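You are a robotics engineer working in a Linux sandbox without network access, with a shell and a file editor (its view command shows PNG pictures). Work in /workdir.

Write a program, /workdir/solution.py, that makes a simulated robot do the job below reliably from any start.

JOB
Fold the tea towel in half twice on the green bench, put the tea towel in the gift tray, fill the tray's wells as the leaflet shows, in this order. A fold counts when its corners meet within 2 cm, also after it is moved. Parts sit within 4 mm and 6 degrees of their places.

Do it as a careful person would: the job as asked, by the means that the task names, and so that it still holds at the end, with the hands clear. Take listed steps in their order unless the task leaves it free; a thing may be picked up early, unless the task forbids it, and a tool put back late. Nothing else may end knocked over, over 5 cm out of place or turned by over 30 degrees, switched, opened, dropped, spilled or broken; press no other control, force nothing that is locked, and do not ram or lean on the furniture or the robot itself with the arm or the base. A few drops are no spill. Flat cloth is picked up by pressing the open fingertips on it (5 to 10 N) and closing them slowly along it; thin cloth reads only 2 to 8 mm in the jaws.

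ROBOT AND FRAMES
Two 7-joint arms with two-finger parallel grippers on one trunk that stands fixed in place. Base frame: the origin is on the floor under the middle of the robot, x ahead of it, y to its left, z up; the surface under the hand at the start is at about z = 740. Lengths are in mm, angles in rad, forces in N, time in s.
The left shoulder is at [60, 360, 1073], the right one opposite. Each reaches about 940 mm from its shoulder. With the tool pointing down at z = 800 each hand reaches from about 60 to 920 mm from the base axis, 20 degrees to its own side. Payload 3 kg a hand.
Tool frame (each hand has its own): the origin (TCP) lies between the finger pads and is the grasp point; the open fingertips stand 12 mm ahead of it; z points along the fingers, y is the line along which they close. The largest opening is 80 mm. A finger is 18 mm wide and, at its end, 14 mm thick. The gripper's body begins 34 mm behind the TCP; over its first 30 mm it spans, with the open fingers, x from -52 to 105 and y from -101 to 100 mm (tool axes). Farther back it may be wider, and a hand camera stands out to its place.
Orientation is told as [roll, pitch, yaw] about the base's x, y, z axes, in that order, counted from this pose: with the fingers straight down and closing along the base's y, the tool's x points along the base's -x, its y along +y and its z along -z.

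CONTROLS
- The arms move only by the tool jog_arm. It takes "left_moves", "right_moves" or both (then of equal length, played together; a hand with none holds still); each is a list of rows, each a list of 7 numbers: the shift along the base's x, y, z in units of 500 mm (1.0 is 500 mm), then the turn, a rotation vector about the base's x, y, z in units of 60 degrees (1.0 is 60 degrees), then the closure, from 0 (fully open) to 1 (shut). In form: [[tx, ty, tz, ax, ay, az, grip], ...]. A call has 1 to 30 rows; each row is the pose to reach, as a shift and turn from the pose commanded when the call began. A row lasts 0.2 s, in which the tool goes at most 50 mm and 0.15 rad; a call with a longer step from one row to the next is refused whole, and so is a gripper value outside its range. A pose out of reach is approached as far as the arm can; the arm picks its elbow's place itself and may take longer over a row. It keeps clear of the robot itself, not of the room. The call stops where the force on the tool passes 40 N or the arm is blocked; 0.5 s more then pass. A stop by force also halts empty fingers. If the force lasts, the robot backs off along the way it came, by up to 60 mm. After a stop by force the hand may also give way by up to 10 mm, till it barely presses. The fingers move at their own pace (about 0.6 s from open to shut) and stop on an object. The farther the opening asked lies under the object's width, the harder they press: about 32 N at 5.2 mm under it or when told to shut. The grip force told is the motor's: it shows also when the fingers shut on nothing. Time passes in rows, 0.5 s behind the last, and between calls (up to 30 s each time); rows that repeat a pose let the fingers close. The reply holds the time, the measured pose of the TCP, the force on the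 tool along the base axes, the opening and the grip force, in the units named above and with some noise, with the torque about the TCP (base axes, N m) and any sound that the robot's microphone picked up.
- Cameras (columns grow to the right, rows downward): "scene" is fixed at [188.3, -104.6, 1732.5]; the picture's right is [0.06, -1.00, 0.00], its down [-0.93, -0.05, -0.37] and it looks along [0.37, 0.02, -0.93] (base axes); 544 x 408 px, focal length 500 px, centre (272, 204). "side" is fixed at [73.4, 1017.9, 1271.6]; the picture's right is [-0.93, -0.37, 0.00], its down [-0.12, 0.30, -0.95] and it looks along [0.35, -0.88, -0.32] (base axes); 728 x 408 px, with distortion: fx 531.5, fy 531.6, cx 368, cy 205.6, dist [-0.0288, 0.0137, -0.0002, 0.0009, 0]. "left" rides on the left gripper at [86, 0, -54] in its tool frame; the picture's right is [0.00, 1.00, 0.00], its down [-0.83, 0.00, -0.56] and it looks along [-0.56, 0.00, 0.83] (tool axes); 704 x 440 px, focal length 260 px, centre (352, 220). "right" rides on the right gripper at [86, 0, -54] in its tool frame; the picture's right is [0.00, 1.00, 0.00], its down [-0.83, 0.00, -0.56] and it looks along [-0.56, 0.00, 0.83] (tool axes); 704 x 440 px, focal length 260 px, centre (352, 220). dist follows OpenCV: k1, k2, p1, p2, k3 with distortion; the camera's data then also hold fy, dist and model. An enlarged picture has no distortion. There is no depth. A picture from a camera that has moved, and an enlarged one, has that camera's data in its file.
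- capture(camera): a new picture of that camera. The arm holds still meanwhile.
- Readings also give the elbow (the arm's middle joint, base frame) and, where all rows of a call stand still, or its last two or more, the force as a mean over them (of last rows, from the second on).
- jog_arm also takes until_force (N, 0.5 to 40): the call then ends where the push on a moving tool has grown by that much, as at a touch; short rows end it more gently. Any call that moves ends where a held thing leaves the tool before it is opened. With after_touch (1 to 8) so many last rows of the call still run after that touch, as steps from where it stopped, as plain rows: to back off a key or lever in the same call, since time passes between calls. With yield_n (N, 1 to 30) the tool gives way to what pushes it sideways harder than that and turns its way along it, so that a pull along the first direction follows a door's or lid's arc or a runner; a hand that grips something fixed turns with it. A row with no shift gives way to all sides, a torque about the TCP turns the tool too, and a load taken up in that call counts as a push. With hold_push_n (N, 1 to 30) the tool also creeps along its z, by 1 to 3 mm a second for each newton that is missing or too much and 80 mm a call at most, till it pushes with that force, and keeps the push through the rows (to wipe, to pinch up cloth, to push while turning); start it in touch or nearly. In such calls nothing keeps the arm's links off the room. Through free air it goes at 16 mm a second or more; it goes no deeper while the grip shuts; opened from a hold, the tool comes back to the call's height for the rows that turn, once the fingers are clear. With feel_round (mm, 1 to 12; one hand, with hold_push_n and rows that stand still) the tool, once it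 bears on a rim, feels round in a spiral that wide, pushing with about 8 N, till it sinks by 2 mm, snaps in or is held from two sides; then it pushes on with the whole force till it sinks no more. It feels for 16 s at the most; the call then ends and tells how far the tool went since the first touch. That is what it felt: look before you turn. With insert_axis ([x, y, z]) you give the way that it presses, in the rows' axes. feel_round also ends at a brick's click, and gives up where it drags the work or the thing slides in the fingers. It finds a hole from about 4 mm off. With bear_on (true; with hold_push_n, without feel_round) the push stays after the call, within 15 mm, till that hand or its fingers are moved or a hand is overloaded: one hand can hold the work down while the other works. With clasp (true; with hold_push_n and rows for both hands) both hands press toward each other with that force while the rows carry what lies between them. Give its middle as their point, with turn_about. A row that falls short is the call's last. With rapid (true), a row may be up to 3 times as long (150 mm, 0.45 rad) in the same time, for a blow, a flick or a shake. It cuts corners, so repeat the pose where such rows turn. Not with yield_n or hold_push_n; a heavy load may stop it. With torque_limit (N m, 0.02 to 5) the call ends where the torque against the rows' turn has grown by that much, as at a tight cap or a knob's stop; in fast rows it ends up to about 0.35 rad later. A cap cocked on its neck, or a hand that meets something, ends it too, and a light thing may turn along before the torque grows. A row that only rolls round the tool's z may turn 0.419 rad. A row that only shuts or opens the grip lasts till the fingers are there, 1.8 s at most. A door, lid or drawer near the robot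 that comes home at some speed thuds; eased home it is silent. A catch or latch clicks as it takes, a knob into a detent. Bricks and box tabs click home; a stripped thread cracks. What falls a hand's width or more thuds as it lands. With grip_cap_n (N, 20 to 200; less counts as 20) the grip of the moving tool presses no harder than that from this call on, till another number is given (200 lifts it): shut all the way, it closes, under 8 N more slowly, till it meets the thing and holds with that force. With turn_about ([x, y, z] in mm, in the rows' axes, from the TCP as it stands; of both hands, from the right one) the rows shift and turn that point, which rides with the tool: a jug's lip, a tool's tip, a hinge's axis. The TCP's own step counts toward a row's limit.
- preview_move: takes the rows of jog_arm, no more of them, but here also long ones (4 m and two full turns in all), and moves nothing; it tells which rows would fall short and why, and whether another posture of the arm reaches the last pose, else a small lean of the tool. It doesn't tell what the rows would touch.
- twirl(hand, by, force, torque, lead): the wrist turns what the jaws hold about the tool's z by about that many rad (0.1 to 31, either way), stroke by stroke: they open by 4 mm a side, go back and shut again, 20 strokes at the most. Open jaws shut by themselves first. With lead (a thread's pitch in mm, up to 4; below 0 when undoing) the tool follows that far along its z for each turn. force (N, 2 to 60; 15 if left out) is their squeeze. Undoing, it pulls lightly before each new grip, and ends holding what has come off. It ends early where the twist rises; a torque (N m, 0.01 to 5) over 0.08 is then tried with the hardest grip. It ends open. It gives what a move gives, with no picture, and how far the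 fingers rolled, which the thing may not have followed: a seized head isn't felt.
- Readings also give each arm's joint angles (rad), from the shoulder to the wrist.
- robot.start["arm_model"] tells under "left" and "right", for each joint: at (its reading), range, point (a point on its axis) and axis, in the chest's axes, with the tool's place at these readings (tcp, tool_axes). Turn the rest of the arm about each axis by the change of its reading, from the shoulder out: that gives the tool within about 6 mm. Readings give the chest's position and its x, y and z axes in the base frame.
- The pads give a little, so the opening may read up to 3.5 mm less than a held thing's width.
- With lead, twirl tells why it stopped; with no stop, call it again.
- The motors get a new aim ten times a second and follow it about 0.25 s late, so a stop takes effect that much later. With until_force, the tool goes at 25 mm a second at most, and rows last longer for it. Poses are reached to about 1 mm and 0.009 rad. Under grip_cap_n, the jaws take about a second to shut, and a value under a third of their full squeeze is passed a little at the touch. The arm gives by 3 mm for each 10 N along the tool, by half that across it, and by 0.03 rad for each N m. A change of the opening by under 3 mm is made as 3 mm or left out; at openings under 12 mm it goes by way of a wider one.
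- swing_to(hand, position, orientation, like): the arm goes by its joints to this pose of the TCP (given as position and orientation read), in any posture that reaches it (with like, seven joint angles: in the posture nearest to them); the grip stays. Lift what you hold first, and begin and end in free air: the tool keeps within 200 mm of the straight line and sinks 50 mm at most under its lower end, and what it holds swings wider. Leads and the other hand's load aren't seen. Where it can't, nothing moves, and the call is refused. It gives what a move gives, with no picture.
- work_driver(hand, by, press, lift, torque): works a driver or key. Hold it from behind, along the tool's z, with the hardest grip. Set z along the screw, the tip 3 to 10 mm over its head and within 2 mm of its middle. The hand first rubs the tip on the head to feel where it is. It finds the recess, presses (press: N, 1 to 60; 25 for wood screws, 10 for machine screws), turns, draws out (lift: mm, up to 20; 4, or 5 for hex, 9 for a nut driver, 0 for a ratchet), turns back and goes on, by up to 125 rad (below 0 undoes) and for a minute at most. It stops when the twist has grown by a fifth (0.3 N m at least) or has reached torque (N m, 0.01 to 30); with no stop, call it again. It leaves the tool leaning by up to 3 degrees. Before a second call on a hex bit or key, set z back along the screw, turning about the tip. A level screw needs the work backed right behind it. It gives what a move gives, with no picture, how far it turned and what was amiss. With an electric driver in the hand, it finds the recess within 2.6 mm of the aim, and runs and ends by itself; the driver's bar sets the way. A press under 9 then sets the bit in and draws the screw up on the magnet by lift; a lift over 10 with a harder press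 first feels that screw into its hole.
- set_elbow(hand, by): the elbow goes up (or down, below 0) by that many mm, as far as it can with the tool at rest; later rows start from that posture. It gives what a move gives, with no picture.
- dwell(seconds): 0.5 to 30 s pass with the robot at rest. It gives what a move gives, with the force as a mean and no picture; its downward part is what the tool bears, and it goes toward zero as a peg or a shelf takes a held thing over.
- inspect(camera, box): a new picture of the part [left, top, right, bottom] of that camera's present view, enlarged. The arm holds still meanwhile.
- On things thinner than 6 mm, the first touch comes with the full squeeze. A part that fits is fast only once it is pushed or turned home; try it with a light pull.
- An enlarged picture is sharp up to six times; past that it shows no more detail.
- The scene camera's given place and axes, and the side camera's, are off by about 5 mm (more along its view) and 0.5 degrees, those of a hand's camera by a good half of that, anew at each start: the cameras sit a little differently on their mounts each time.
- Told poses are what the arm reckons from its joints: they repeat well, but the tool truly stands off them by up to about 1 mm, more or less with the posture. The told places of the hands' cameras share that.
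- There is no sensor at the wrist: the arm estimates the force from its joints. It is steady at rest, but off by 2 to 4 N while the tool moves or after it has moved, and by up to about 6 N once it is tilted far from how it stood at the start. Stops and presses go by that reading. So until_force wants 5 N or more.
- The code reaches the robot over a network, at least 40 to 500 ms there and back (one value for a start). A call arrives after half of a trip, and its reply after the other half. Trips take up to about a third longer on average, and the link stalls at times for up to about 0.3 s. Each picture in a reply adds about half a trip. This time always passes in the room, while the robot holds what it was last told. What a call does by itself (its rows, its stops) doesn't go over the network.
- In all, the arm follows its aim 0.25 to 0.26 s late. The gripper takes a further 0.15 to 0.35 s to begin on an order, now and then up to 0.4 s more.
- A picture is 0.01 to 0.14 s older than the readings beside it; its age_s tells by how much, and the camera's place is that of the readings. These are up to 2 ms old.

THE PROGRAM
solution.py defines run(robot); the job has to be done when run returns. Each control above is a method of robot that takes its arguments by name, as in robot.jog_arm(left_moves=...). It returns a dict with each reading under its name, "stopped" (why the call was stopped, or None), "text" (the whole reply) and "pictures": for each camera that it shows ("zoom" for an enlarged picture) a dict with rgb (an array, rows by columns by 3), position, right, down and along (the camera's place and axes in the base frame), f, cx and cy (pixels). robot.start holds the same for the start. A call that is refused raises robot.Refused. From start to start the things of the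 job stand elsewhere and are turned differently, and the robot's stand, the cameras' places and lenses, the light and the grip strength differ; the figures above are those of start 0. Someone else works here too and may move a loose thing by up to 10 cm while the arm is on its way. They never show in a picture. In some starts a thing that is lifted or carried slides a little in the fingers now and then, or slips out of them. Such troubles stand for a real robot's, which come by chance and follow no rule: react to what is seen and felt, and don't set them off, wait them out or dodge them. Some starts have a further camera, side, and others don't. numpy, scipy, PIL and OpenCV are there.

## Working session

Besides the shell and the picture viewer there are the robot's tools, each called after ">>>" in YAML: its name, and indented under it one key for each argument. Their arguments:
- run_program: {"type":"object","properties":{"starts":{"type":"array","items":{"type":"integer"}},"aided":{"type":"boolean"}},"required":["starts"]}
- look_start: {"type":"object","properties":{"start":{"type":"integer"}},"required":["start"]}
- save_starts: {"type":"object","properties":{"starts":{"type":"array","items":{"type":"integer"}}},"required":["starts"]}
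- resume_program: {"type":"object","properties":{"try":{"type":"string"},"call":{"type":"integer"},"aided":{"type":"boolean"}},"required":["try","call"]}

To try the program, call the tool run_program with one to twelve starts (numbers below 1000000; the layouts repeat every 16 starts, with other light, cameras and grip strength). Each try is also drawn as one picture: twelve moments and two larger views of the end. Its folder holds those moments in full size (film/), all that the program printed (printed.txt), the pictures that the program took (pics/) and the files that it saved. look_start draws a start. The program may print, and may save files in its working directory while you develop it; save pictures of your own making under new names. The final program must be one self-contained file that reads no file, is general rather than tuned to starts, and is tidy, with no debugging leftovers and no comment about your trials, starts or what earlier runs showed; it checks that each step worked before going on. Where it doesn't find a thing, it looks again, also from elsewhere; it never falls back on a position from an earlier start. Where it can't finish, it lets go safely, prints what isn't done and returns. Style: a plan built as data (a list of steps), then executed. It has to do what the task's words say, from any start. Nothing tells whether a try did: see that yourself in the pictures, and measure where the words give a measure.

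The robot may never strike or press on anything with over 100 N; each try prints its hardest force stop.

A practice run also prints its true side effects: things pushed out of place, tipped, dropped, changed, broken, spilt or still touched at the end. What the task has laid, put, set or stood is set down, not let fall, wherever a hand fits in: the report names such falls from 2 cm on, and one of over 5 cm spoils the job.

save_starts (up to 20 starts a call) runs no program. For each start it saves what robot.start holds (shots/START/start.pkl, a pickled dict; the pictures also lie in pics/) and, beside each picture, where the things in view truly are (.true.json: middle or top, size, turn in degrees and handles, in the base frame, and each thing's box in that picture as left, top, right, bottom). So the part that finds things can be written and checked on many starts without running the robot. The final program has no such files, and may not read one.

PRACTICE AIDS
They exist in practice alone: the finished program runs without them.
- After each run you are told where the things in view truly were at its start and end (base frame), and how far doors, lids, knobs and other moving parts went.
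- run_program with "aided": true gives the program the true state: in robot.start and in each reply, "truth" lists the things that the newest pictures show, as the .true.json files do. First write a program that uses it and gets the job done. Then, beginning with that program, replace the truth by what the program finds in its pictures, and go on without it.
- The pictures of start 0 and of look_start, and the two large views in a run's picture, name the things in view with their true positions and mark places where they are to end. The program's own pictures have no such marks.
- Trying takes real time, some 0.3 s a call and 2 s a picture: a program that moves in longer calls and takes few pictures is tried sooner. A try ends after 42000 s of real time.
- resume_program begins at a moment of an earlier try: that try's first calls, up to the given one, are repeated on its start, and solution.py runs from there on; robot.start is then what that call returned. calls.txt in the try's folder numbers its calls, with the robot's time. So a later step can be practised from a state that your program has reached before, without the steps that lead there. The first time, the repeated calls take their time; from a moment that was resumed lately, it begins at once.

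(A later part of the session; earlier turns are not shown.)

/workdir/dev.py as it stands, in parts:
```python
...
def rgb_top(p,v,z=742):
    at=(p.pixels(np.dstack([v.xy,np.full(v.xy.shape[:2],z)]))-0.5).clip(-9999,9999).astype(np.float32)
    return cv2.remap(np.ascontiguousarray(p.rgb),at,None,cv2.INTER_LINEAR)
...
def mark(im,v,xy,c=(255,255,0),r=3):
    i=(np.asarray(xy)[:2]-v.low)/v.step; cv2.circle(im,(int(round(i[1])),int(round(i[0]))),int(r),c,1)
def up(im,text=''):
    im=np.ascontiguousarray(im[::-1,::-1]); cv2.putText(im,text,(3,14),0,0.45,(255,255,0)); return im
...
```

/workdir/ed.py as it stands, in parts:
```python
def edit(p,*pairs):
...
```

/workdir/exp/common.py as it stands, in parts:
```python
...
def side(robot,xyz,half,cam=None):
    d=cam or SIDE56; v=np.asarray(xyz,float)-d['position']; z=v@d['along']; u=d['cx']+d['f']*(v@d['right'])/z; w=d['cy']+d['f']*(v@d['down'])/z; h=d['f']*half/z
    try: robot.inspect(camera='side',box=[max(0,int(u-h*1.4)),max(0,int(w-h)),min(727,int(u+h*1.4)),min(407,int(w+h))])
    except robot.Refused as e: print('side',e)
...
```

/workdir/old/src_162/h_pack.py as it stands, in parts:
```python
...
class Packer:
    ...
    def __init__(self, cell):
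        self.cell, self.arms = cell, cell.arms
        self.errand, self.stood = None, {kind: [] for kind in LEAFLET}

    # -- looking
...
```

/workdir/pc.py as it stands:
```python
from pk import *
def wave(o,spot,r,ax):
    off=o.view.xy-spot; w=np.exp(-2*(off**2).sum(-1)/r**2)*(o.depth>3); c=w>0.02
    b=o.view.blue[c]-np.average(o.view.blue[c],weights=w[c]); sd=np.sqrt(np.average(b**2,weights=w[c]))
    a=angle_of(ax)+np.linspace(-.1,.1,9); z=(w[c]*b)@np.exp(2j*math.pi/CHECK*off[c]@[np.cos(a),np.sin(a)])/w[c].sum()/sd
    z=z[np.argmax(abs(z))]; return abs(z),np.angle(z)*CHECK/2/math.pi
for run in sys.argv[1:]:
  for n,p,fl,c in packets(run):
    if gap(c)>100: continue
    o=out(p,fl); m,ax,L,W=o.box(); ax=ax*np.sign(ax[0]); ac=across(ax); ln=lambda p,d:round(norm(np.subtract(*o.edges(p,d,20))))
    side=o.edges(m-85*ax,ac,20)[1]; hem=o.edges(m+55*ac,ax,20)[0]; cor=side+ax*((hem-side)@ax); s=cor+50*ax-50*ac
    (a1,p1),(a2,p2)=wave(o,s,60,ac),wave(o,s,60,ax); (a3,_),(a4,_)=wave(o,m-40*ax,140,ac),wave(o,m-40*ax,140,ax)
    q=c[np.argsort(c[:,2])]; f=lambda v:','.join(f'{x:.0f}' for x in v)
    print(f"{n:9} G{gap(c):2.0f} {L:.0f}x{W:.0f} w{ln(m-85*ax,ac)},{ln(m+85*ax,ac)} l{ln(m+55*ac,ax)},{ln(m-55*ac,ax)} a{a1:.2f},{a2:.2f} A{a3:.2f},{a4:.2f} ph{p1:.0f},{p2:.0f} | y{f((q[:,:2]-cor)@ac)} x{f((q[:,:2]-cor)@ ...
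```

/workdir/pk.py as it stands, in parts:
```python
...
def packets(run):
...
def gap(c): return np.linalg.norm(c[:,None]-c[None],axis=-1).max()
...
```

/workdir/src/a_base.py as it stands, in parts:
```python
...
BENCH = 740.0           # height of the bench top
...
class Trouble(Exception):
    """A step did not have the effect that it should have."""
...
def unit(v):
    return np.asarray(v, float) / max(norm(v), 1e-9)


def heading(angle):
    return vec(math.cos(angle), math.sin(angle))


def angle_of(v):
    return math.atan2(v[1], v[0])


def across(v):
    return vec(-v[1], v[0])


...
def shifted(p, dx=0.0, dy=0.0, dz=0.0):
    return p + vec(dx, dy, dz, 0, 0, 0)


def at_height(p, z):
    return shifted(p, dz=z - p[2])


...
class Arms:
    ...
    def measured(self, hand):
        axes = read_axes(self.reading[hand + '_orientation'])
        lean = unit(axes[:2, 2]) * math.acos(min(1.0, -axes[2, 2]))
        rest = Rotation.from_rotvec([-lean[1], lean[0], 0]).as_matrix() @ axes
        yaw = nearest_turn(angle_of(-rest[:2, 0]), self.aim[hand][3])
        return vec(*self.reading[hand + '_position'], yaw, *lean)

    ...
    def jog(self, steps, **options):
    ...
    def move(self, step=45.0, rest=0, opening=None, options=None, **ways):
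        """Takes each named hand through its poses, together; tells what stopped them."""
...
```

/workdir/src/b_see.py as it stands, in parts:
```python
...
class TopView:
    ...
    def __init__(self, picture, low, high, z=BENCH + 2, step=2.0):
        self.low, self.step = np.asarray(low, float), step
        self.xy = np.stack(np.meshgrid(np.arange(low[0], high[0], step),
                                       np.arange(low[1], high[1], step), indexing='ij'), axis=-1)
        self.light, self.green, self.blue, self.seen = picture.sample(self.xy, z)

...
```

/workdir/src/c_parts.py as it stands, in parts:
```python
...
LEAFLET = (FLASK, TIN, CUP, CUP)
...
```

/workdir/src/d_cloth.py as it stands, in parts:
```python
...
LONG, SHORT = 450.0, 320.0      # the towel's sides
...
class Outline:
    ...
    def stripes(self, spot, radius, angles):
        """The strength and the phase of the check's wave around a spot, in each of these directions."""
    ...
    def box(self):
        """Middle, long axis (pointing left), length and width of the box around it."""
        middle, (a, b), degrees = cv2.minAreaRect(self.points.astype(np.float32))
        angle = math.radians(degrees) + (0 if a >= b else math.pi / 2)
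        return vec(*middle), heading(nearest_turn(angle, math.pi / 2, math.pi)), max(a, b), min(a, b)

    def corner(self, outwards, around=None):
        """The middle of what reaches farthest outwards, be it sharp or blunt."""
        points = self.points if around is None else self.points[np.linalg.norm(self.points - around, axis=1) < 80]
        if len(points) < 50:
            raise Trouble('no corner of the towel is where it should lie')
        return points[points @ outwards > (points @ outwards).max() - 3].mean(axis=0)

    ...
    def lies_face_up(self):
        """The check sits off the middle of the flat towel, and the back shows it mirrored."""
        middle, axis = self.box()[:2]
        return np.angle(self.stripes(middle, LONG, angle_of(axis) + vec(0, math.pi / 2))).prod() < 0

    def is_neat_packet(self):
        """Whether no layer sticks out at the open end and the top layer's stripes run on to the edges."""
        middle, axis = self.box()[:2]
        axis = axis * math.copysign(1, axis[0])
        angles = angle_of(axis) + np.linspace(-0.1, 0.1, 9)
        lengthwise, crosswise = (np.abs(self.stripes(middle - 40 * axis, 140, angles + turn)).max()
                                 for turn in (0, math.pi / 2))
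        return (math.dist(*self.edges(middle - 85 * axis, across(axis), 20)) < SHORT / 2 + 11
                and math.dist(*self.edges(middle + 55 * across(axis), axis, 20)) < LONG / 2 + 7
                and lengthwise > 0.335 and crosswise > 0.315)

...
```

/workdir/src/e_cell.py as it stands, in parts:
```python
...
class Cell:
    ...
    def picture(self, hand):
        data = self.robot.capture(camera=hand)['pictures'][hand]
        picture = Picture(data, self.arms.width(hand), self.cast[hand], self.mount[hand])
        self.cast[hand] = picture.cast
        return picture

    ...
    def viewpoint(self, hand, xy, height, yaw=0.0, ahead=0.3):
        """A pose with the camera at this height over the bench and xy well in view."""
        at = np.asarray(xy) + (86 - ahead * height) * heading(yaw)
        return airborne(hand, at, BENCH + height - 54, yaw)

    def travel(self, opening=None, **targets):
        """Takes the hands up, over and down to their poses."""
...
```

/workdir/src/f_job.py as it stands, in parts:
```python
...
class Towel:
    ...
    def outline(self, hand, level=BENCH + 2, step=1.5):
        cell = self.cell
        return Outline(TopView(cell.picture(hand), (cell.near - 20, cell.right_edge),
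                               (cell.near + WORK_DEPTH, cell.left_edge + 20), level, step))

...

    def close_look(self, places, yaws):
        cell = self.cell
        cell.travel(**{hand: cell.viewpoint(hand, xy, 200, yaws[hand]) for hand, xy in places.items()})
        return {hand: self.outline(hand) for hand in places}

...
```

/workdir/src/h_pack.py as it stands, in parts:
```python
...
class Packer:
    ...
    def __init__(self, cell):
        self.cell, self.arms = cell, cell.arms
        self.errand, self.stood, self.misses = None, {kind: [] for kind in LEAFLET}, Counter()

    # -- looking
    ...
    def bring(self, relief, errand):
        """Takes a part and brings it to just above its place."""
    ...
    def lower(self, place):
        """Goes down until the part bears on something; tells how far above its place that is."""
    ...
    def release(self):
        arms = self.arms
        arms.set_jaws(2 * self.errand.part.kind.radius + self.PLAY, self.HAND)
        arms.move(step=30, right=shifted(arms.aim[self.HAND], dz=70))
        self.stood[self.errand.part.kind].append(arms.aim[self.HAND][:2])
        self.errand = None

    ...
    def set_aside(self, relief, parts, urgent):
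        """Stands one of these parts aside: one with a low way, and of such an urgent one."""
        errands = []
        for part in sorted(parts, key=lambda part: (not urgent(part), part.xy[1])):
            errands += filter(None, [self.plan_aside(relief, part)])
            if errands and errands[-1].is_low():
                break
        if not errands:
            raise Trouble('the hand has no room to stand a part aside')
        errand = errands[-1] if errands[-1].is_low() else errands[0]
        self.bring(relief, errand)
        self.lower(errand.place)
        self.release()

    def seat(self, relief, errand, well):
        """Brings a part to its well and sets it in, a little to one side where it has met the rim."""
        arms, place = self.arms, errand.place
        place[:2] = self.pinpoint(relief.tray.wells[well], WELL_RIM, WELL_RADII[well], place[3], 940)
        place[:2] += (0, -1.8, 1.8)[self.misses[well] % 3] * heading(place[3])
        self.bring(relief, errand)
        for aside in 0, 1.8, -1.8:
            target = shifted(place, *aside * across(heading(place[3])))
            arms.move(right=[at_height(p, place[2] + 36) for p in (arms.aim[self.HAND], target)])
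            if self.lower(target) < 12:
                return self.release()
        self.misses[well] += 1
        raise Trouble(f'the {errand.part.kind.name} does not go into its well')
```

```bash
cd /workdir; for d in runs/159_* runs/162_* runs/163_* runs/164_*; do echo -n "$(basename $d): "; grep -hE '^##.*( >fold| rake|first [0-9])' $d/log.txt | cut -d' ' -f4- | sed 's/first [0-9x]* *GAPS [0-9]* [0-9]*/\n   F1/; s/GAP/G/' | tr '\n' ' ' | sed 's/   F1/\n   F1/g'; echo; done | grep -v ': $'
```

```text
159_start101:  
   F1 [-1,-8,3] [3,-8,6]   rake [2.9, 2.2] 380  >fold y-7,6,-184 x3,10,156 z4,9,7,13 GS 9 
159_start102:  
   F1 [2,2,2] [-3,3,3]   rake [3.0, 5.9] 332  >fold y2,18,12 x-3,-2,3 z1,3,11,12 G 21  
   F1 [2,6,1] [2,1,2]   rake [3.3, 5.2] 332  >fold y2,9,8 x2,2,9 z1,2,18,14 G 19 
159_start103:  
   F1 [-3,8,3] [0,6,2]   rake [2.0, 2.0] 280  >fold y7,11,-209 x0,8,135 z1,4,4,12 GS 8 
159_start104:  
   F1 [0,-6,2] [0,-6,5]   rake [2.4, 2.6] 376  >fold y-6,-3,-210 x-1,1,136 z1,3,3,1 GS 4  
   F1 [0,-2,5] [-1,-2,5]   rake [3.2, 2.6] 376  >fold y-2,15,-54 x-1,8,26 z1,5,8,27 G 74 
159_start105:  
   F1 [0,2,3] [0,0,8]   rake [2.6, 8.4] 428  >fold y1,5,-195 x-1,3,166 z1,7,7,1 GS 6 
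159_start106:  
   F1 [1,-3,1] [2,-3,3]   rake [2.4, 2.4] 284  >fold y-3,13,-38 x2,19,18 z1,4,11,8 G 51 
159_start107:  
   F1 [-1,-4,1] [1,-6,12]   rake [2.5, 2.0] 424  >fold y-6,8,-189 x1,19,154 z1,10,9,13 GS 1  
   F1 [2,4,9] [0,4,2]   rake [5.0, 5.9] 424  >fold y1,21,15 x1,2,6 z1,2,1,15 G 21 
159_start108:  
   F1 [0,-4,2] [1,-3,2]   rake [2.5, 2.3] 280  >fold y-3,3,-203 x0,11,131 z1,3,11,12 GS 4  
   F1 [1,-3,3] [3,-4,2]   rake [2.2, 2.5] 280  >fold y-4,2,-209 x1,6,145 z2,3,13,12 GS 4 
159_start109:  
   F1 [0,0,2] [1,-2,6]   rake [2.5, 6.5] 328  >fold y-2,6,-1 x1,-4,0 z1,3,7,9 G 10  
   F1 [-1,5,2] [2,1,6]   rake [2.8, 3.6] 328  >fold y2,5,0 x2,0,-1 z1,4,6,10 G 9  
159_start110:  
   F1 [2,-4,2] [2,-4,2]   rake [2.0, 2.0] 384  >fold y-5,1,-215 x2,8,126 z1,3,8,12 GS 6  
   F1 [2,5,5] [2,4,9]   rake [2.0, 3.6] 384  >fold y3,14,10 x-1,6,4 z1,3,1,15 G 18 
159_start111:  
   F1 [2,4,10] [3,-3,1]   rake [3.9, 10.9] 328  >fold y-2,15,-148 x1,8,127 z1,3,1,3 GS 3 
159_start114:  
   F1 [1,-7,5] [0,-7,8]   rake [2.8, 2.5] 424  >fold y-7,-1,-172 x0,1,171 z1,8,10,11 GS 6  
   F1 [1,3,8] [2,1,1]   rake [2.9, 8.8] 424  >fold y-1,8,4 x1,0,4 z4,5,8,11 G 10 
162_start115:  rake [47, 35, 62]  
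   F1 [1,-1,2] [1,0,2]   rake [2.9, 2.7] 428  rake [3.6, 3.0] 428  >fold y-3,6,-11 x-2,7,7 z1,2,15,7 G 19 
162_start117:  rake [51, 35, 80]  
   F1 [1,1,6] [3,-6,2]   rake [2.9, 5.1] 376  >fold y-4,-1,-18 x4,-3,2 z1,3,8,10 G 20  rake [44, 35, 62]  
   F1 [0,4,3] [-1,1,3]   rake [3.1, 5.3] 376  >fold y2,-4,-8 x0,-6,-2 z2,4,6,15 G 15 
162_start118:  rake [44, 35, 80]  
   F1 [1,-9,4] [13,11,2]   rake [2.6, 2.6] 332  rake [5.0, 4.0] 332  >fold y10,21,1 x12,11,13 z3,3,10,7 G 25 
162_start119:  rake [51, 35, 80]  
   F1 [0,0,2] [1,-3,1]   rake [2.5, 2.8] 280  rake [4.3, 3.4] 280  >fold y-5,29,-6 x0,8,3 z1,2,12,9 G 36 
162_start120:  rake [44, 35, 62]  
   F1 [0,-5,1] [1,-3,1]   rake [3.6, 2.5] 380  rake [8.0, 3.2] 380  >fold y-4,-1,-27 x-1,9,3 z4,5,18,19 G 31 
162_start121:  rake [47, 35, 80]  
   F1 [0,3,3] [-1,1,2]   rake [2.5, 10.3] 428  >fold y3,-2,-9 x0,2,1 z1,2,7,12 G 16 
162_start122:  rake [47, 35, 80]  
   F1 [0,-4,4] [0,-1,6]   rake [3.1, 2.7] 284  rake [3.9, 2.7] 284  rake [4.7, 4.3] 284  >fold y-1,6,-10 x0,4,14 z1,4,10,11 G 20  rake [47, 35, 62]  
   F1 [1,-9,2] [8,-18,22]   rake [3.9, 2.3] 284  rake [9.8, 3.5] 284  >fold y-10,-7,-21 x3,7,6 z1,17,19,14 G 25 
162_start123:  rake [47, 35, 80]  
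   F1 [-2,-1,1] [2,-3,2]   rake [2.4, 4.2] 428  >fold y-3,-2,-16 x2,-3,-2 z2,5,11,9 G 18 
162_start124:  rake [44, 35, 80]  
   F1 [1,3,4] [1,1,7]   rake [4.0, 5.1] 284  >fold y0,-3,-11 x-1,2,4 z1,5,6,19 G 21  rake [47, 35, 80]  
   F1 [3,8,9] [1,5,3]   rake [2.9, 10.0] 284  >fold y5,-2,-57 x0,14,23 z7,9,9,17 G 67 
162_start125:  rake [44, 35, 62]  
   F1 [-1,-5,3] [1,-4,2]   rake [2.7, 2.4] 332  rake [5.1, 3.6] 332  >fold y-4,4,-13 x0,8,9 z1,3,3,8 G 18 
162_start126:  rake [51, 35, 80]  
   F1 [0,3,2] [1,0,9]   rake [2.3, 6.4] 380  >fold y1,5,-4 x1,4,13 z1,4,11,12 G 17  rake [47, 35, 80]  
   F1 [1,-7,1] [-3,-5,2]   rake [3.2, 2.5] 380  rake [4.6, 3.2] 380  >fold y-6,-3,-19 x-4,-4,-7 z2,3,19,12 G 23 
163_start127:  rake [43, 35]  
   F1 [1,3,2] [0,1,2]   rake [3.0, 6.7] 328  >fold y-3,11,1 x-4,2,6 z1,2,6,8 G 16 
163_start128:  rake [43, 35]  
   F1 [2,-3,1] [1,-2,9]   rake [3.0, 3.4] 328  >fold y-3,20,6 x-2,6,2 z1,4,12,4 G 26  rake [43, 35]  
   F1 [4,12,15] [1,1,1]   rake [3.0, 8.4] 328  >fold y1,1,-6 x1,6,12 z3,4,5,19 G 21 
163_start130:  rake [39, 32]  
   F1 [-1,7,2] [1,3,6]   rake [2.3, 4.0] 428  >fold y4,4,-3 x0,15,11 z1,5,12,15 G 19 
163_start131:  rake [43, 35]  
   F1 [1,4,2] [1,-4,8]   rake [3.1, 4.2] 428  >fold y-3,3,-6 x0,1,1 z1,6,17,14 G 16 
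163_start132:  rake [39, 32]  
   F1 [0,-1,2] [1,-4,1]   rake [2.6, 2.9] 232  >fold y-3,-26,-204 x-1,6,116 z4,5,10,14 GS 3  rake [43, 35]  
   F1 [2,3,2] [0,3,2]   rake [3.5, 4.5] 232  >fold y2,-3,-5 x0,-1,1 z1,4,16,15 G 15 
163_start133:  rake [43, 35]  
   F1 [0,2,7] [0,-2,5]   rake [3.0, 11.8] 380  >fold y-2,5,24 x0,-3,21 z1,3,5,10 G 34 
163_start135:  rake [43, 35]  
   F1 [0,1,2] [3,-1,7]   rake [3.0, 5.3] 276  >fold y-2,3,-5 x1,8,5 z1,4,16,12 G 17  rake [43, 35]  
   F1 [-2,2,2] [0,2,3]   rake [3.2, 8.3] 276  >fold y2,3,-3 x-1,1,3 z5,7,13,14 G 10 
163_start137:  rake [43, 35]  
   F1 [1,7,3] [2,2,5]   rake [2.9, 3.1] 428  >fold y3,-4,-11 x1,7,6 z1,5,21,17 G 22 
163_start138:  rake [43, 35]  
   F1 [0,3,2] [1,2,2]   rake [3.8, 4.9] 284  >fold y2,1,0 x1,2,12 z1,2,4,12 G 16 
163_start139:  rake [43, 35]  
   F1 [0,3,1] [0,0,6]   rake [3.0, 5.1] 424  >fold y-1,-3,-11 x-1,-2,0 z1,6,6,12 G 16  rake [39, 32]  
   F1 [1,5,7] [1,3,1]   rake [2.3, 11.5] 424  >fold y3,2,-204 x2,7,114 z1,2,5,3 GS 4 
163_start140:  rake [39, 32]  
   F1 [-1,1,1] [0,3,2]   rake [3.4, 4.4] 284  >fold y2,8,6 x-1,-7,-4 z1,3,12,12 G 15 
163_start142:  rake [43, 35]  
   F1 [-4,13,1] [2,7,3]   rake [5.0, 1.9] 376  rake [7.0, 2.9] 376  >fold y7,6,-9 x-1,-1,14 z3,6,8,8 G 22  rake [43, 35]  
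   F1 [0,2,2] [0,1,4]   rake [3.6, 3.8] 376  >fold y-1,1,-10 x-2,3,8 z1,5,18,13 G 18  rake [43, 35]  
   F1 [3,6,4] [2,3,1]   rake [2.9, 4.3] 376  >fold y3,3,2 x1,2,3 z1,2,4,15 G 14 
164_start132:  
   F1 [0,5,5] [1,1,1]   rake [3.2, 5.1]  >fold y2,6,-2 x1,4,8 z1,2,5,14 G 15 
164_start133:  
   F1 [-1,-1,5] [2,-5,4]   rake [3.0, 3.4]  >fold y-15,37,2 x-5,7,1 z1,3,11,6 G 54 
164_start138:  
   F1 [3,2,8] [0,2,6]   rake [2.9, 4.9]  >fold y1,6,3 x0,-4,1 z1,3,2,11 G 11 
164_start142:  
   F1 [1,-3,5] [0,-2,2]   rake [3.4, 3.4]  >fold y-4,0,-40 x-1,8,16 z3,4,16,17 G 45 
164_start144:  
   F1 [-1,1,1] [2,-1,2]   rake [2.6, 4.1]  >fold y-1,10,4 x2,7,14 z1,3,9,10 G 17 
```

```bash
cd /workdir; grep -hE '^##.* lower ' runs/*/log.txt | sed 's/^## #[0-9]* [0-9]*s *//' | awk '$1=="lower"{k=$2" "$3; if($3+0==$3){k=$2; v=$3}else{v=$4}; b=(v<3)?"<3":(v<12)?"3-12":(v<19)?"12-19":">19"; c[k" "b]++} END{for(x in c) print x,c[x]}' | sort; grep -lE '^##.* lower .* (1[2-9]|2[0-9])\.[0-9] up' runs/*/log.txt | while read f; do echo $f; grep -hE '^##.* lower ' $f | cut -d' ' -f5- | tr '\n' ';'; echo; done; sed -n 1,30p src/c_parts.py; grep -hE '^##.*(try|feel|again|seen)' runs/164_start1{35,51}/log.txt | cut -d' ' -f4- | cut -c1-170 | head -50
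```

```text
5.6 <3 1
6.0 12-19 1
6.3 12-19 1
6.5 12-19 1
6.5 <3 1
7.6 3-12 1
copper cup 12-19 27
copper cup 3-12 12
copper cup <3 231
copper cup >19 3
pocket flask 3-12 9
pocket flask <3 125
tea tin 3-12 4
tea tin <3 129
tea tin >19 2
runs/107_start61/log.txt
lower tea tin 0.2 up7;lower pocket flask -0.6 up7;lower copper cup 0.0 up7;lower copper cup 0.4 up7;lower pocket flask -0.9 up48;lower tea tin 27.1 up48;lower tea tin 6.8 up48;
runs/107_start63/log.txt
lower tea tin -0.3 up7;lower pocket flask 0.2 up7;lower copper cup -1.1 up7;lower copper cup -0.5 up7;lower pocket flask -0.7 up48;lower tea tin -0.4 up48;lower copper cup -0.3 up48;lower copper cup 17.1 up48;
runs/135_start97/log.txt
lower tea tin -0.6 up7;lower copper cup -0.3 up7;lower pocket flask 0.1 up7;lower pocket flask -0.2 up48;lower tea tin 21.7 up48;
runs/135_start98/log.txt
lower tea tin 0.1 up7;lower copper cup -0.5 up7;lower copper cup -0.3 up7;lower pocket flask 0.4 up48;lower tea tin 0.0 up48;lower copper cup -0.4 up48;lower copper cup 28.4 up48;lower copper cup 6.5 up48;lower copper cup -0.5 up48;
runs/162_start122/log.txt
lower copper cup -0.8 up7;lower tea tin -0.5 up7;lower pocket flask -0.1 up7;lower pocket flask -0.2 up48;lower tea tin -0.8 up48;lower copper cup -0.1 up48;lower copper cup 17.8 up48;lower copper cup 17.7 up48;lower copper cup 16.5 up48;lower copper cup 17.3 up48;lower copper cup 17.7 up48;lower copper cup -0.5 up48;lower copper cup 18.0 up48;lower copper cup 17.4 up48;lower copper cup 18.0 up48;lower copper cup 17.7 up48;lower copper cup 17.5 up48;lower copper cup -0.5 up48;lower copper cup 17.7 up48;lower copper cup 16.5 up48;lower copper cup 17.5 up48;lower copper cup 17.4 up48;lower copper cup 16.8 up48;lower copper cup -0.8 up48;lower copper cup 17.0 up48;lower copper cup 21.5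 up48;lower copper cup -0.6 up48;
runs/163_start135/log.txt
lower pocket flask 0.2 up7;lower tea tin 0.2 up7;lower copper cup 0.0 up7;lower copper cup -0.2 up7;lower pocket flask 0.2 up48;lower tea tin 0.0 up48;lower copper cup 17.9 up48;lower copper cup 17.5 up48;lower copper cup 17.5 up48;lower copper cup -0.4 up48;lower copper cup 16.7 up48;lower copper cup 19.0 up48;lower copper cup 18.0 up48;lower copper cup 0.9 up48;lower copper cup 17.0 up48;lower copper cup 17.4 up48;lower copper cup 16.8 up48;lower copper cup -0.9 up48;lower copper cup 0.7 up48;lower copper cup -1.6 up48;


# ---------------------------------------------------------------- the parts and the tray

# A part is known by its round top: that circle's radius, its height and its colour.
Kind = namedtuple('Kind', 'name radius height girth colour')
Part = namedtuple('Part', 'kind xy foot')

FLASK = Kind('pocket flask', 16.4, 159.0, 24.5,
             lambda v: (np.abs(v.green - 0.02) < 0.09) & (np.abs(v.blue) < 0.15) & (v.light > -0.3))
TIN = Kind('tea tin', 21.4, 68.7, 21.5, lambda v: (v.blue < -0.7) & (v.green > 0.17) | (v.light > 0.55))
CUP = Kind('copper cup', 24.6, 60.0, 25.5, lambda v: (v.green < 0.13) & (v.blue < 0.15))

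# The leaflet: with the wells on the right they hold, from the far end, these parts.
LEAFLET = (FLASK, TIN, CUP, CUP)
WELL_RADII = (24.7, 21.1, 22.0, 22.0)
WELL_PITCH = 68.0
TRAY_FLOOR, WELL_RIM, TRAY_RIM = BENCH + 4, BENCH + 25, BENCH + 35


def find_circle(picture, near, z, radius, colour=None, within=12.0):
    """The middle of a level circle that lies close to a place, or None."""
    view = TopView(picture, near - radius - within - 8, near + radius + within + 8, z, 0.7)
    score = view.circles(radius) * (np.linalg.norm(view.xy - near, axis=-1) < within)
    peak = np.maximum(score - 0.8 * score.max(), 0)
    if score.max() < 0.42:
        return None
    middle = view.low + view.step * vec(*ndimage.center_of_mass(peak))
    if colour and colour(view)[np.linalg.norm(view.xy - middle, axis=-1) < radius - 4].mean() < 0.6:
        return None
 try (0, 0) err [0.1, -0.3] [-0.1, -0.0] at [0.3, -0.1, -0.2] 0 [416.0, -282.0] [450.0, -143.0]
   seen [-1.0, 0.0] 0 [416.0, -282.0] [450.0, -143.0]
 try (1.3, 0) err [-0.3, 0.3] [0.1, 0.0] at [0.8, 0.0, 17.7] 0 [417.0, -282.0] [450.0, -143.0]
   feel [3.0, 2.1, -1.2] 5 0 [419.0, -280.0] [452.0, -142.0] stopped in row 5 (right hand): it sank and bears again, or is held from two sides; the commanded pose is now 
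   seen [3.2, 2.8] 0 [419.0, -280.0] [452.0, -142.0]
 try (-1.3, 0) err [-0.3, 0.1] [0.1, 0.0] at [-1.4, -0.2, -0.3] 0 [418.0, -279.0] [452.0, -141.0]
   seen [-1.2, 0.3] 0 [418.0, -279.0] [452.0, -141.0]
 try (0, 1.3) err [-1.1, 0.1] [0.1, 0.0] at [-0.5, 1.2, 17.7] 0 [418.0, -278.0] [452.0, -140.0]
   feel [0.1, 1.5, -0.5] 4 1 [418.0, -277.0] [452.0, -138.0] stopped in row 5 (right hand): it sank and bears again, or is held from two sides; the commanded pose is now 
   seen [0.0, 2.4] 0 [418.0, -277.0] [452.0, -138.0]
 try (0, -1.3) err [-0.2, 0.0] [0.2, 0.1] at [0.4, -1.3, -0.3] 0 [418.0, -278.0] [452.0, -138.0]
   seen [0.8, -1.1] 0 [418.0, -278.0] [452.0, -138.0]
 try (2.4, 0) err [-0.6, -0.1] [-0.2, -0.1] at [1.4, -0.0, 17.4] 0 [420.0, -277.0] [453.0, -138.0]
   feel [2.7, -0.0, -1.2] 3 0 [421.0, -278.0] [454.0, -138.0] stopped in row 5 (right hand): it sank and bears again, or is held from two sides; the commanded pose is now
   seen [2.8, 0.3] 0 [421.0, -278.0] [454.0, -138.0]
 try (-2.4, 0) err [0.1, -0.3] [0.1, 0.0] at [-2.1, -0.8, 17.1] 1 [419.0, -278.0] [453.0, -139.0]
   feel [-2.6, -3.8, 0.5] 5 5 [417.0, -281.0] [450.0, -141.0] stopped in row 5 (right hand): it sank and bears again, or is held from two sides; the commanded pose is now
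   seen [-6.5, -3.6] 0 [415.0, -281.0] [450.0, -141.0]
 try (0, 2.4) err [0.0, 0.2] [-0.1, 0.1] at [-0.1, 2.6, -0.3] 0 [415.0, -278.0] [450.0, -140.0]
   seen [0.1, 2.9] 0 [415.0, -278.0] [450.0, -140.0]
 try (0, -2.4) err [0.5, 0.0] [0.1, -0.1] at [0.4, -2.5, -0.2] 0 [415.0, -280.0] [450.0, -141.0]
   seen [0.3, -1.9] 0 [415.0, -280.0] [450.0, -141.0]
 try (3.6, 0) err [-0.4, -0.2] [0.1, -0.1] at [3.0, 0.1, 21.3] 0 [419.0, -280.0] [450.0, -141.0]
   feel [2.9, -0.1, -1.1] 5 0 [418.0, -280.0] [451.0, -140.0] stopped in row 5 (right hand): it sank and bears again, or is held from two sides; the commanded pose is now
   seen [2.9, 0.5] 0 [418.0, -280.0] [451.0, -140.0]
 try (-3.6, 0) err [0.1, 0.3] [-0.0, 0.3] at [-3.8, -0.4, -0.5] 0 [414.0, -280.0] [450.0, -141.0]
   seen [-4.3, -0.2] 0 [414.0, -280.0] [450.0, -141.0]
 try (0, 3.6) err [0.1, -0.0] [0.0, -0.3] at [0.3, 3.9, 21.8] 0 [414.0, -276.0] [449.0, -141.0]
   feel [-0.8, 1.3, -4.4] 10 1 [413.0, -278.0] [448.0, -139.0] stopped in row 5 (right hand): it sank and bears again, or is held from two sides; the commanded pose is no
   seen [-1.6, 1.9] 0 [412.0, -278.0] [448.0, -139.0]
 try (0, -3.6) err [0.2, -0.5] [0.1, -0.1] at [-0.0, -3.1, 21.1] 1 [412.0, -281.0] [448.0, -139.0]
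   feel [0.8, 0.6, -2.5] 11 3 [412.0, -278.0] [447.0, -141.0] stopped in row 5 (right hand): it sank and bears again, or is held from two sides; the commanded pose is now
   seen [-0.5, -1.0] 0 [412.0, -279.0] [447.0, -141.0]
```

```bash
cd /workdir; cp -r src old/src_164; cat > e1.py <<'E'
from ed import edit
edit('src/h_pack.py',
("""        self.errand, self.stood, self.misses = None, {kind: [] for kind in LEAFLET}, Counter()
""","""        self.errand, self.stood = None, {kind: [] for kind in LEAFLET}
"""),
("""        self.bring(relief, errand)
        self.lower(errand.place)
        self.release()
""","""        self.bring(relief, errand)
        if self.lower(errand.place) > 3:
            self.straighten()
        self.release()

    def straighten(self):
        \"\"\"A part that has slid down onto the bench trails behind the hand: the hand goes back over its foot.\"\"\"
        part, _, way, place = self.errand
        back = 0.15 * part.kind.height * unit(way[-3:, :2].mean(axis=0) - place[:2])
        self.arms.move(step=4, rest=1, right=shifted(self.arms.aim[self.HAND], *back))
"""),
("""sets it in, a little to one side where it has met the rim.""","""sets it in, feeling round for the way where it has met the rim."""),
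("""        place[:2] += (0, -1.8, 1.8)[self.misses[well] % 3] * heading(place[3])
        self.bring(relief, errand)
        for aside in 0, 1.8, -1.8:
            target = shifted(place, *aside * across(heading(place[3])))
            arms.move(right=[at_height(p, place[2] + 36) for p in (arms.aim[self.HAND], target)])
            if self.lower(target) < 12:
                return self.release()
        self.misses[well] += 1
        raise Trouble(f'the {errand.part.kind.name} does not go into its well')
""","""        self.bring(relief, errand)
        arms.move(right=shifted(place, dz=36))
        if self.lower(place) > 12:
            arms.jog({self.HAND: [(arms.aim[self.HAND], 0)] * 5}, hold_push_n=8, feel_round=4, insert_axis=[0, 0, -1])
            if arms.measured(self.HAND)[2] > place[2] + 12:
                raise Trouble(f'the {errand.part.kind.name} does not go into its well')
        self.release()
"""))
edit('src/b_see.py',("""        self.low, self.step = np.asarray(low, float), step
""","""        self.low, self.step, self.eye = np.asarray(low, float), step, picture.position
"""))
edit('src/d_cloth.py',
("""    def corner(self, outwards, around=None):""","""    def packet_axes(self):
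        \"\"\"Middle of the twice folded towel, the way along its fold to the far end and the way to its open side.\"\"\"
        middle, axis = self.box()[:2]
        along = axis * math.copysign(1, axis[0])
        return middle, along, across(along)

    def corner(self, outwards, around=None):"""),
("""    def is_neat_packet(self):""","""    def is_neat_packet(self, slack):"""),
("""        middle, axis = self.box()[:2]
        axis = axis * math.copysign(1, axis[0])
        angles = angle_of(axis) + np.linspace(-0.1, 0.1, 9)
        lengthwise, crosswise = (np.abs(self.stripes(middle - 40 * axis, 140, angles + turn)).max()
                                 for turn in (0, math.pi / 2))
        return (math.dist(*self.edges(middle - 85 * axis, across(axis), 20)) < SHORT / 2 + 11
                and math.dist(*self.edges(middle + 55 * across(axis), axis, 20)) < LONG / 2 + 7
                and lengthwise > 0.335 and crosswise > 0.315)
""","""        middle, along, out = self.packet_axes()
        angles = angle_of(along) + np.linspace(-0.1, 0.1, 9)
        lengthwise, crosswise = (np.abs(self.stripes(middle - 40 * along, 140, angles + turn)).max() + 0.012 * slack
                                 for turn in (0, math.pi / 2))
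        return (math.dist(*self.edges(middle - 85 * along, out, 20)) < SHORT / 2 + 11 + slack
                and math.dist(*self.edges(middle + 55 * out, along, 20)) < LONG / 2 + 7 + slack
                and lengthwise > 0.335 and crosswise > 0.315)
"""))
edit('src/f_job.py',
("""    def close_look(self, places, yaws):""","""    def corner_height(self, outline, floor):
        \"\"\"How high the packet's open corner stands, from how far it seems to move as the camera comes down.\"\"\"
        middle, along, out = outline.packet_axes()
        spot, level = middle - 92 * along, floor + 4
        self.cell.travel(right=self.cell.viewpoint('right', spot + 85 * out, floor - BENCH + 112, math.pi / 2, 1.9))
        edges, slopes = [], []
        for seen in outline, self.outline('right', level, 1.0):
            edges.append(seen.edges(spot, out, 12)[1] @ out)
            slopes.append((edges[-1] - seen.view.eye[:2] @ out) / (seen.view.eye[2] - level))
        return level - floor + (edges[1] - edges[0]) / (slopes[1] - slopes[0])

    def close_look(self, places, yaws):"""))
E
python e1.py; grep -n "TopView.__new__\|class Relief" -A3 src/c_parts.py | head; python pc.py 159 162 163 | grep -v "^$" | cut -c1-140
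```

```text
93:class Relief:
94-    """How high the things on the bench stand, for keeping the hand off them."""
95-
96-    def __init__(self, pictures, low, high, tray, parts):
102#269   G21 243x175 w172,171 l228,235 a0.37,0.41 A0.34,0.38 ph3,16 | y-24,-22,-6,-12 x5,2,4,9 z11
102#304t  G23 240x168 w158,165 l229,227 a0.31,0.38 A0.23,0.35 ph9,19 | y-29,-28,-10,-10 x2,-2,5,8 z11
102#460   G19 242x173 w170,168 l228,238 a0.38,0.40 A0.35,0.38 ph3,18 | y-19,-17,-12,-10 x4,6,14,7 z17
102#495t  G18 234x168 w162,160 l229,226 a0.37,0.39 A0.35,0.38 ph8,16 | y-23,-18,-11,-10 x2,4,6,9 z11
104#466   G74 243x177 w176,168 l225,238 a0.16,0.27 A0.24,0.32 ph-14,-16 | y-21,-22,-6,-76 x5,4,14,28 z26
104#507t  G34 248x179 w172,174 l239,233 a0.33,0.34 A0.31,0.35 ph-19,-7 | y-27,-28,-9,-26 x5,7,32,34 z11
106#447   G51 236x179 w178,162 l233,233 a0.31,0.34 A0.09,0.31 ph3,-8 | y-15,-18,-55,-4 x1,3,15,21 z10
106#488t  G49 246x179 w165,166 l244,222 a0.31,0.30 A0.22,0.30 ph4,-3 | y-16,-22,-56,-7 x5,4,18,24 z11
107#550   G21 243x176 w175,171 l227,237 a0.39,0.39 A0.36,0.37 ph5,16 | y-7,-28,-27,-13 x7,4,5,11 z14
107#590t  G22 239x179 w159,175 l232,231 a0.37,0.38 A0.35,0.37 ph9,17 | y-12,-32,-31,-14 x7,7,4,8 z13
109#252   G10 242x169 w167,166 l227,237 a0.37,0.37 A0.33,0.36 ph-11,-15 | y-8,-10,-1,-9 x2,3,-1,2 z8
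109#287t  G 9 241x165 w146,163 l233,234 a0.36,0.37 A0.33,0.36 ph-5,-10 | y-12,-12,-7,-9 x6,5,4,3 z8
109#417   G 9 239x171 w167,166 l227,234 a0.38,0.39 A0.37,0.38 ph7,11 | y-2,0,3,-2 x2,4,2,1 z9
109#452t  G 7 233x158 w149,156 l230,221 a0.35,0.36 A0.32,0.35 ph11,17 | y-7,-6,-8,-6 x4,2,2,0 z6
110#480   G18 235x166 w165,161 l225,232 a0.38,0.38 A0.37,0.38 ph-5,-13 | y-17,-3,-14,-7 x-0,7,-1,5 z14
110#521t  G20 241x171 w161,167 l236,225 a0.37,0.35 A0.36,0.36 ph-6,-4 | y-14,-5,-12,-7 x2,15,1,16 z11
111#382t  G15 239x157 w156,155 l233,224 a0.37,0.38 A0.34,0.38 ph9,15 | y-15,-6,-17,-6 x-1,6,-2,4 z10
114#418   G10 234x169 w165,167 l225,229 a0.38,0.40 A0.38,0.39 ph6,15 | y-13,-14,-5,-10 x-1,-0,-0,3 z7
115#321   G19 237x178 w176,170 l230,233 a0.33,0.37 A0.31,0.37 ph-14,19 | y-18,-21,-30,-13 x4,2,10,11 z14
115#363t  G18 239x178 w172,165 l236,230 a0.32,0.34 A0.32,0.34 ph-10,-19 | y-16,-19,-31,-19 x4,2,8,12 z16
117#228   G20 228x168 w165,165 l219,225 a0.31,0.33 A0.31,0.34 ph-16,-18 | y1,-3,1,-17 x1,4,-2,0 z9
117#278t  G17 226x163 w152,157 l224,223 a0.28,0.35 A0.26,0.34 ph-11,-14 | y-7,-8,-22,-9 x1,3,-0,-0 z12
117#442   G15 230x166 w164,164 l225,228 a0.39,0.38 A0.37,0.37 ph-7,-13 | y2,4,-2,-6 x7,7,1,4 z13
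117#484t  G16 228x168 w149,163 l226,221 a0.34,0.35 A0.30,0.34 ph-9,-11 | y-2,-3,-8,-13 x0,-2,2,5 z12
118#315   G25 240x177 w177,167 l233,237 a0.27,0.35 A0.30,0.36 ph16,-16 | y-29,-19,-28,-8 x-9,3,4,2 z7
118#363t  G30 251x178 w160,174 l244,233 a0.27,0.30 A0.32,0.33 ph17,-9 | y-25,-10,-26,-5 x-7,3,11,15 z6
119#264   G36 242x186 w181,175 l225,236 a0.24,0.38 A0.24,0.35 ph13,-14 | y-31,-36,-37,-2 x-2,-2,0,8 z11
119#306t  G40 245x175 w169,167 l231,225 a0.22,0.38 A0.22,0.37 ph9,-18 | y-34,-36,-3,-41 x-1,-2,9,-5 z11
120#313   G31 242x179 w179,164 l229,236 a0.31,0.39 A0.30,0.37 ph18,-11 | y-14,-18,-15,-41 x7,6,16,10 z15
120#361t  G26 245x177 w164,150 l242,221 a0.31,0.28 A0.30,0.30 ph-9,2 | y-16,-19,-30,-18 x7,5,23,17 z14
121#259   G16 238x167 w165,163 l226,233 a0.37,0.38 A0.37,0.37 ph-10,-15 | y-6,-3,-9,-15 x2,3,3,1 z11
121#300t  G13 235x167 w143,166 l217,220 a0.26,0.35 A0.16,0.33 ph1,17 | y-20,-17,-13,-14 x-18,-18,-8,-11 z10
122#250   G20 241x176 w173,171 l234,237 a0.31,0.29 A0.31,0.31 ph-7,-5 | y-18,-19,-12,-29 x3,3,7,16 z10
122#293t  G27 246x179 w173,163 l244,228 a0.25,0.23 A0.27,0.28 ph-14,9 | y-19,-19,-33,-12 x4,4,24,14 z10
122#451   G25 238x174 w172,164 l222,232 a0.30,0.38 A0.28,0.37 ph-13,-15 | y-10,-32,-20,-18 x3,7,5,10 z18
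122#493t  G28 245x175 w168,166 l237,225 a0.29,0.34 A0.30,0.33 ph-11,-8 | y-9,-33,-19,-14 x3,9,6,12 z18
123#253   G18 232x171 w169,169 l226,229 a0.34,0.37 A0.34,0.37 ph-16,-15 | y-7,-10,-22,-8 x5,7,1,2 z9
123#294t  G19 230x171 w159,166 l229,220 a0.28,0.36 A0.29,0.34 ph-19,-13 | y-12,-13,-27,-10 x-1,0,2,4 z12
124#325   G21 233x163 w162,160 l222,231 a0.39,0.40 A0.37,0.39 ph-6,13 | y1,1,-2,-10 x2,1,4,4 z18
124#585   G67 236x171 w168,160 l225,233 a0.37,0.26 A0.34,0.28 ph-1,-12 | y-5,-1,-9,-65 x1,1,14,16 z10
125#396   G18 236x169 w162,167 l225,232 a0.35,0.39 A0.33,0.37 ph-1,-13 | y-6,-3,-10,-20 x0,8,0,9 z7
125#432t  G32 230x170 w161,158 l225,224 a0.32,0.36 A0.32,0.36 ph-10,-13 | y-9,-29,-23,-40 x2,1,3,3 z8
126#254   G17 233x171 w169,167 l224,230 a0.37,0.36 A0.35,0.36 ph-12,-9 | y-10,-9,-5,-16 x1,3,6,14 z11
126#295t  G16 236x169 w163,155 l234,226 a0.33,0.32 A0.33,0.34 ph-13,-5 | y-16,-13,-19,-8 x3,3,17,12 z10
126#476   G23 235x173 w172,167 l230,233 a0.33,0.38 A0.34,0.37 ph-10,-15 | y-11,-17,-29,-14 x11,7,3,7 z17
126#518t  G26 236x175 w165,139 l230,218 a0.32,0.34 A0.29,0.32 ph-7,-12 | y-5,-9,-29,-19 x8,5,5,6 z20
127#429   G16 242x169 w168,165 l226,237 a0.37,0.36 A0.33,0.34 ph-11,-10 | y-8,-11,3,-7 x4,-0,6,10 z7
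127#471t  G25 247x172 w162,167 l244,220 a0.30,0.30 A0.32,0.32 ph-14,1 | y-15,-15,-15,1 x7,1,21,19 z6
128#236   G26 244x179 w175,172 l228,235 a0.35,0.38 A0.34,0.36 ph-14,-14 | y-23,-18,-26,-4 x3,5,1,10 z11
128#435   G21 239x174 w173,168 l232,236 a0.37,0.39 A0.36,0.37 ph1,19 | y-5,-4,-5,-13 x2,3,8,13 z16
130#498   G19 242x169 w166,166 l234,239 a0.36,0.36 A0.36,0.35 ph-4,-6 | y-7,-3,-6,-12 x3,4,19,14 z14
131#471   G16 232x170 w166,163 l224,228 a0.37,0.38 A0.35,0.37 ph-11,-14 | y-7,-10,-13,-4 x6,5,6,7 z16
131#511t  G22 234x171 w153,168 l231,218 a0.31,0.35 A0.25,0.33 ph-16,-8 | y-11,-12,-20,-10 x3,3,11,15 z18
132#602   G16 238x176 w175,169 l232,235 a0.38,0.38 A0.37,0.37 ph0,15 | y-17,-13,-19,-22 x7,7,6,6 z15
133#225   G34 234x169 w167,162 l220,230 a0.35,0.35 A0.33,0.34 ph-0,1 | y-24,-26,-18,-2 x0,0,-2,24 z9
133#276t  G16 231x165 w157,148 l229,213 a0.31,0.30 A0.25,0.29 ph-5,-3 | y-14,-11,-6,-15 x1,0,4,14 z8
135#256   G17 243x174 w172,161 l227,239 a0.36,0.38 A0.35,0.36 ph-14,-13 | y-14,-16,-18,-10 x-0,1,5,8 z15
135#297t  G19 237x164 w163,157 l232,229 a0.34,0.37 A0.35,0.37 ph-16,-12 | y-15,-13,-23,-15 x2,4,4,10 z17
135#557   G11 238x174 w171,170 l228,235 a0.38,0.40 A0.37,0.38 ph4,15 | y-11,-9,-8,-14 x3,2,4,6 z10
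135#600t  G12 238x173 w161,160 l236,229 a0.35,0.36 A0.32,0.35 ph-2,19 | y-14,-11,-21,-10 x3,2,7,10 z10
137#421   G22 238x176 w172,163 l228,235 a0.34,0.35 A0.34,0.36 ph-4,15 | y-12,-10,-24,-18 x2,3,5,7 z20
137#462t  G24 243x173 w155,167 l238,224 a0.31,0.35 A0.28,0.34 ph-6,-16 | y-20,-15,-27,-21 x1,2,8,12 z21
138#274   G16 233x170 w167,166 l224,230 a0.38,0.37 A0.37,0.36 ph-8,-9 | y-5,-3,-4,-6 x-4,-3,-2,8 z11
138#321t  G15 232x168 w157,166 l230,223 a0.36,0.35 A0.34,0.34 ph-12,-7 | y-9,-9,-5,-13 x-3,-3,8,8 z10
139#250   G16 236x173 w171,171 l228,233 a0.36,0.37 A0.35,0.36 ph-13,-14 | y-2,-3,-5,-13 x3,2,1,2 z11
139#291t  G10 244x170 w144,155 l223,238 a0.23,0.35 A0.24,0.33 ph-6,-18 | y-14,-22,-14,-12 x-7,-8,-9,-5 z6
140#254   G15 241x171 w165,170 l228,234 a0.39,0.39 A0.35,0.38 ph6,13 | y-18,-15,-9,-11 x9,8,3,6 z11
142#302   G22 236x170 w167,163 l223,231 a0.24,0.28 A0.27,0.33 ph-15,-12 | y-6,1,-18,0 x5,6,16,5 z5
142#478   G18 233x177 w173,166 l228,231 a0.36,0.39 A0.36,0.38 ph-3,18 | y-8,-9,-19,-8 x1,-1,8,4 z17
142#596   G14 240x169 w163,167 l226,236 a0.37,0.38 A0.36,0.37 ph-4,-12 | y-8,-5,-5,-7 x1,2,3,4 z14
142#640t  G17 236x158 w155,158 l229,230 a0.36,0.37 A0.36,0.37 ph-4,-10 | y-9,-7,-11,-8 x2,3,5,3 z17
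```

```bash
cd /workdir; cat > l3.py <<'E'
from pk import *
ims=[]
for run in 159,162,163,164:
    for n,p,fl,c in packets(run):
        if n[-1]!='t' or gap(c)>33: continue
        o=out(p,fl); v=o.view; im=outline(np.clip(rgb_top(p,v,fl+4)*1.3,0,255).astype(np.uint8),o.mask)
        for q in c: mark(im,v,q,(0,255,0),2)
        i,j=((o.box()[0]-v.low)).astype(int); ims.append(up(im[i-140:i+20,j-95:j+110],f'{n} G{gap(c):.0f}'))
ims+=[ims[0]*0]*(-len(ims)%7)
cv2.imwrite('v/a.png',np.vstack([np.hstack(ims[i:i+7]) for i in range(0,len(ims),7)])[...,::-1])
E
python l3.py
```

```text
Traceback (most recent call last):
  File "/workdir/l3.py", line 8, in <module>
    i,j=((o.box()[0]-v.low)).astype(int); ims.append(up(im[i-140:i+20,j-95:j+110],f'{n} G{gap(c):.0f}'))
                                                     ~~^^^^^^^^^^^^^^^^^^^^^^^^^^^^^^^^^^^^^^^^^^^^^^^^
  File "/workdir/dev.py", line 16, in up
    im=np.ascontiguousarray(im[::-1,::-1]); cv2.putText(im,text,(3,14),0,0.45,(255,255,0)); return im
                                            ~~~~~~~~~~~^^^^^^^^^^^^^^^^^^^^^^^^^^^^^^^^^^^
cv2.error: OpenCV(4.12.0) :-1: error: (-5:Bad argument) in function 'putText'
> Overload resolution failed:
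>  - Layout of the output array img is incompatible with cv::Mat
>  - Expected Ptr<cv::UMat> for argument 'img'
```

View /workdir/v/a.png

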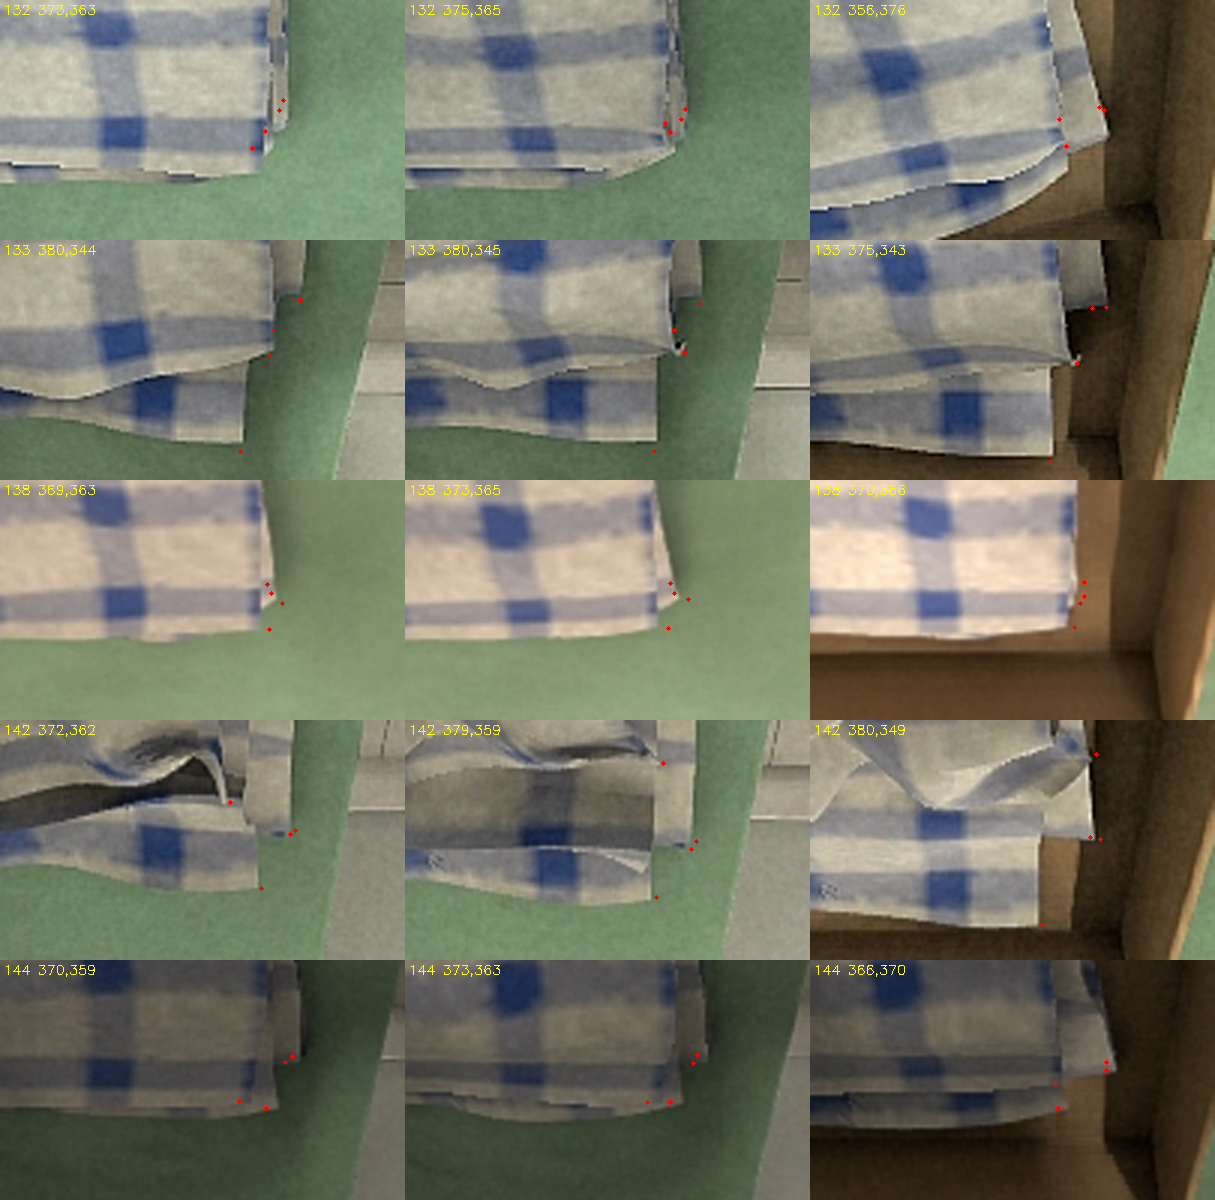

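```bash
cd /workdir; sed -i 's/i,j=((o.box()\[0\]-v.low)).astype(int);/im=np.pad(im,((99,99),(99,99),(0,0))); i,j=((o.box()[0]-v.low)).astype(int)+99;/' l3.py; python l3.py
```

```text
(no output)
```

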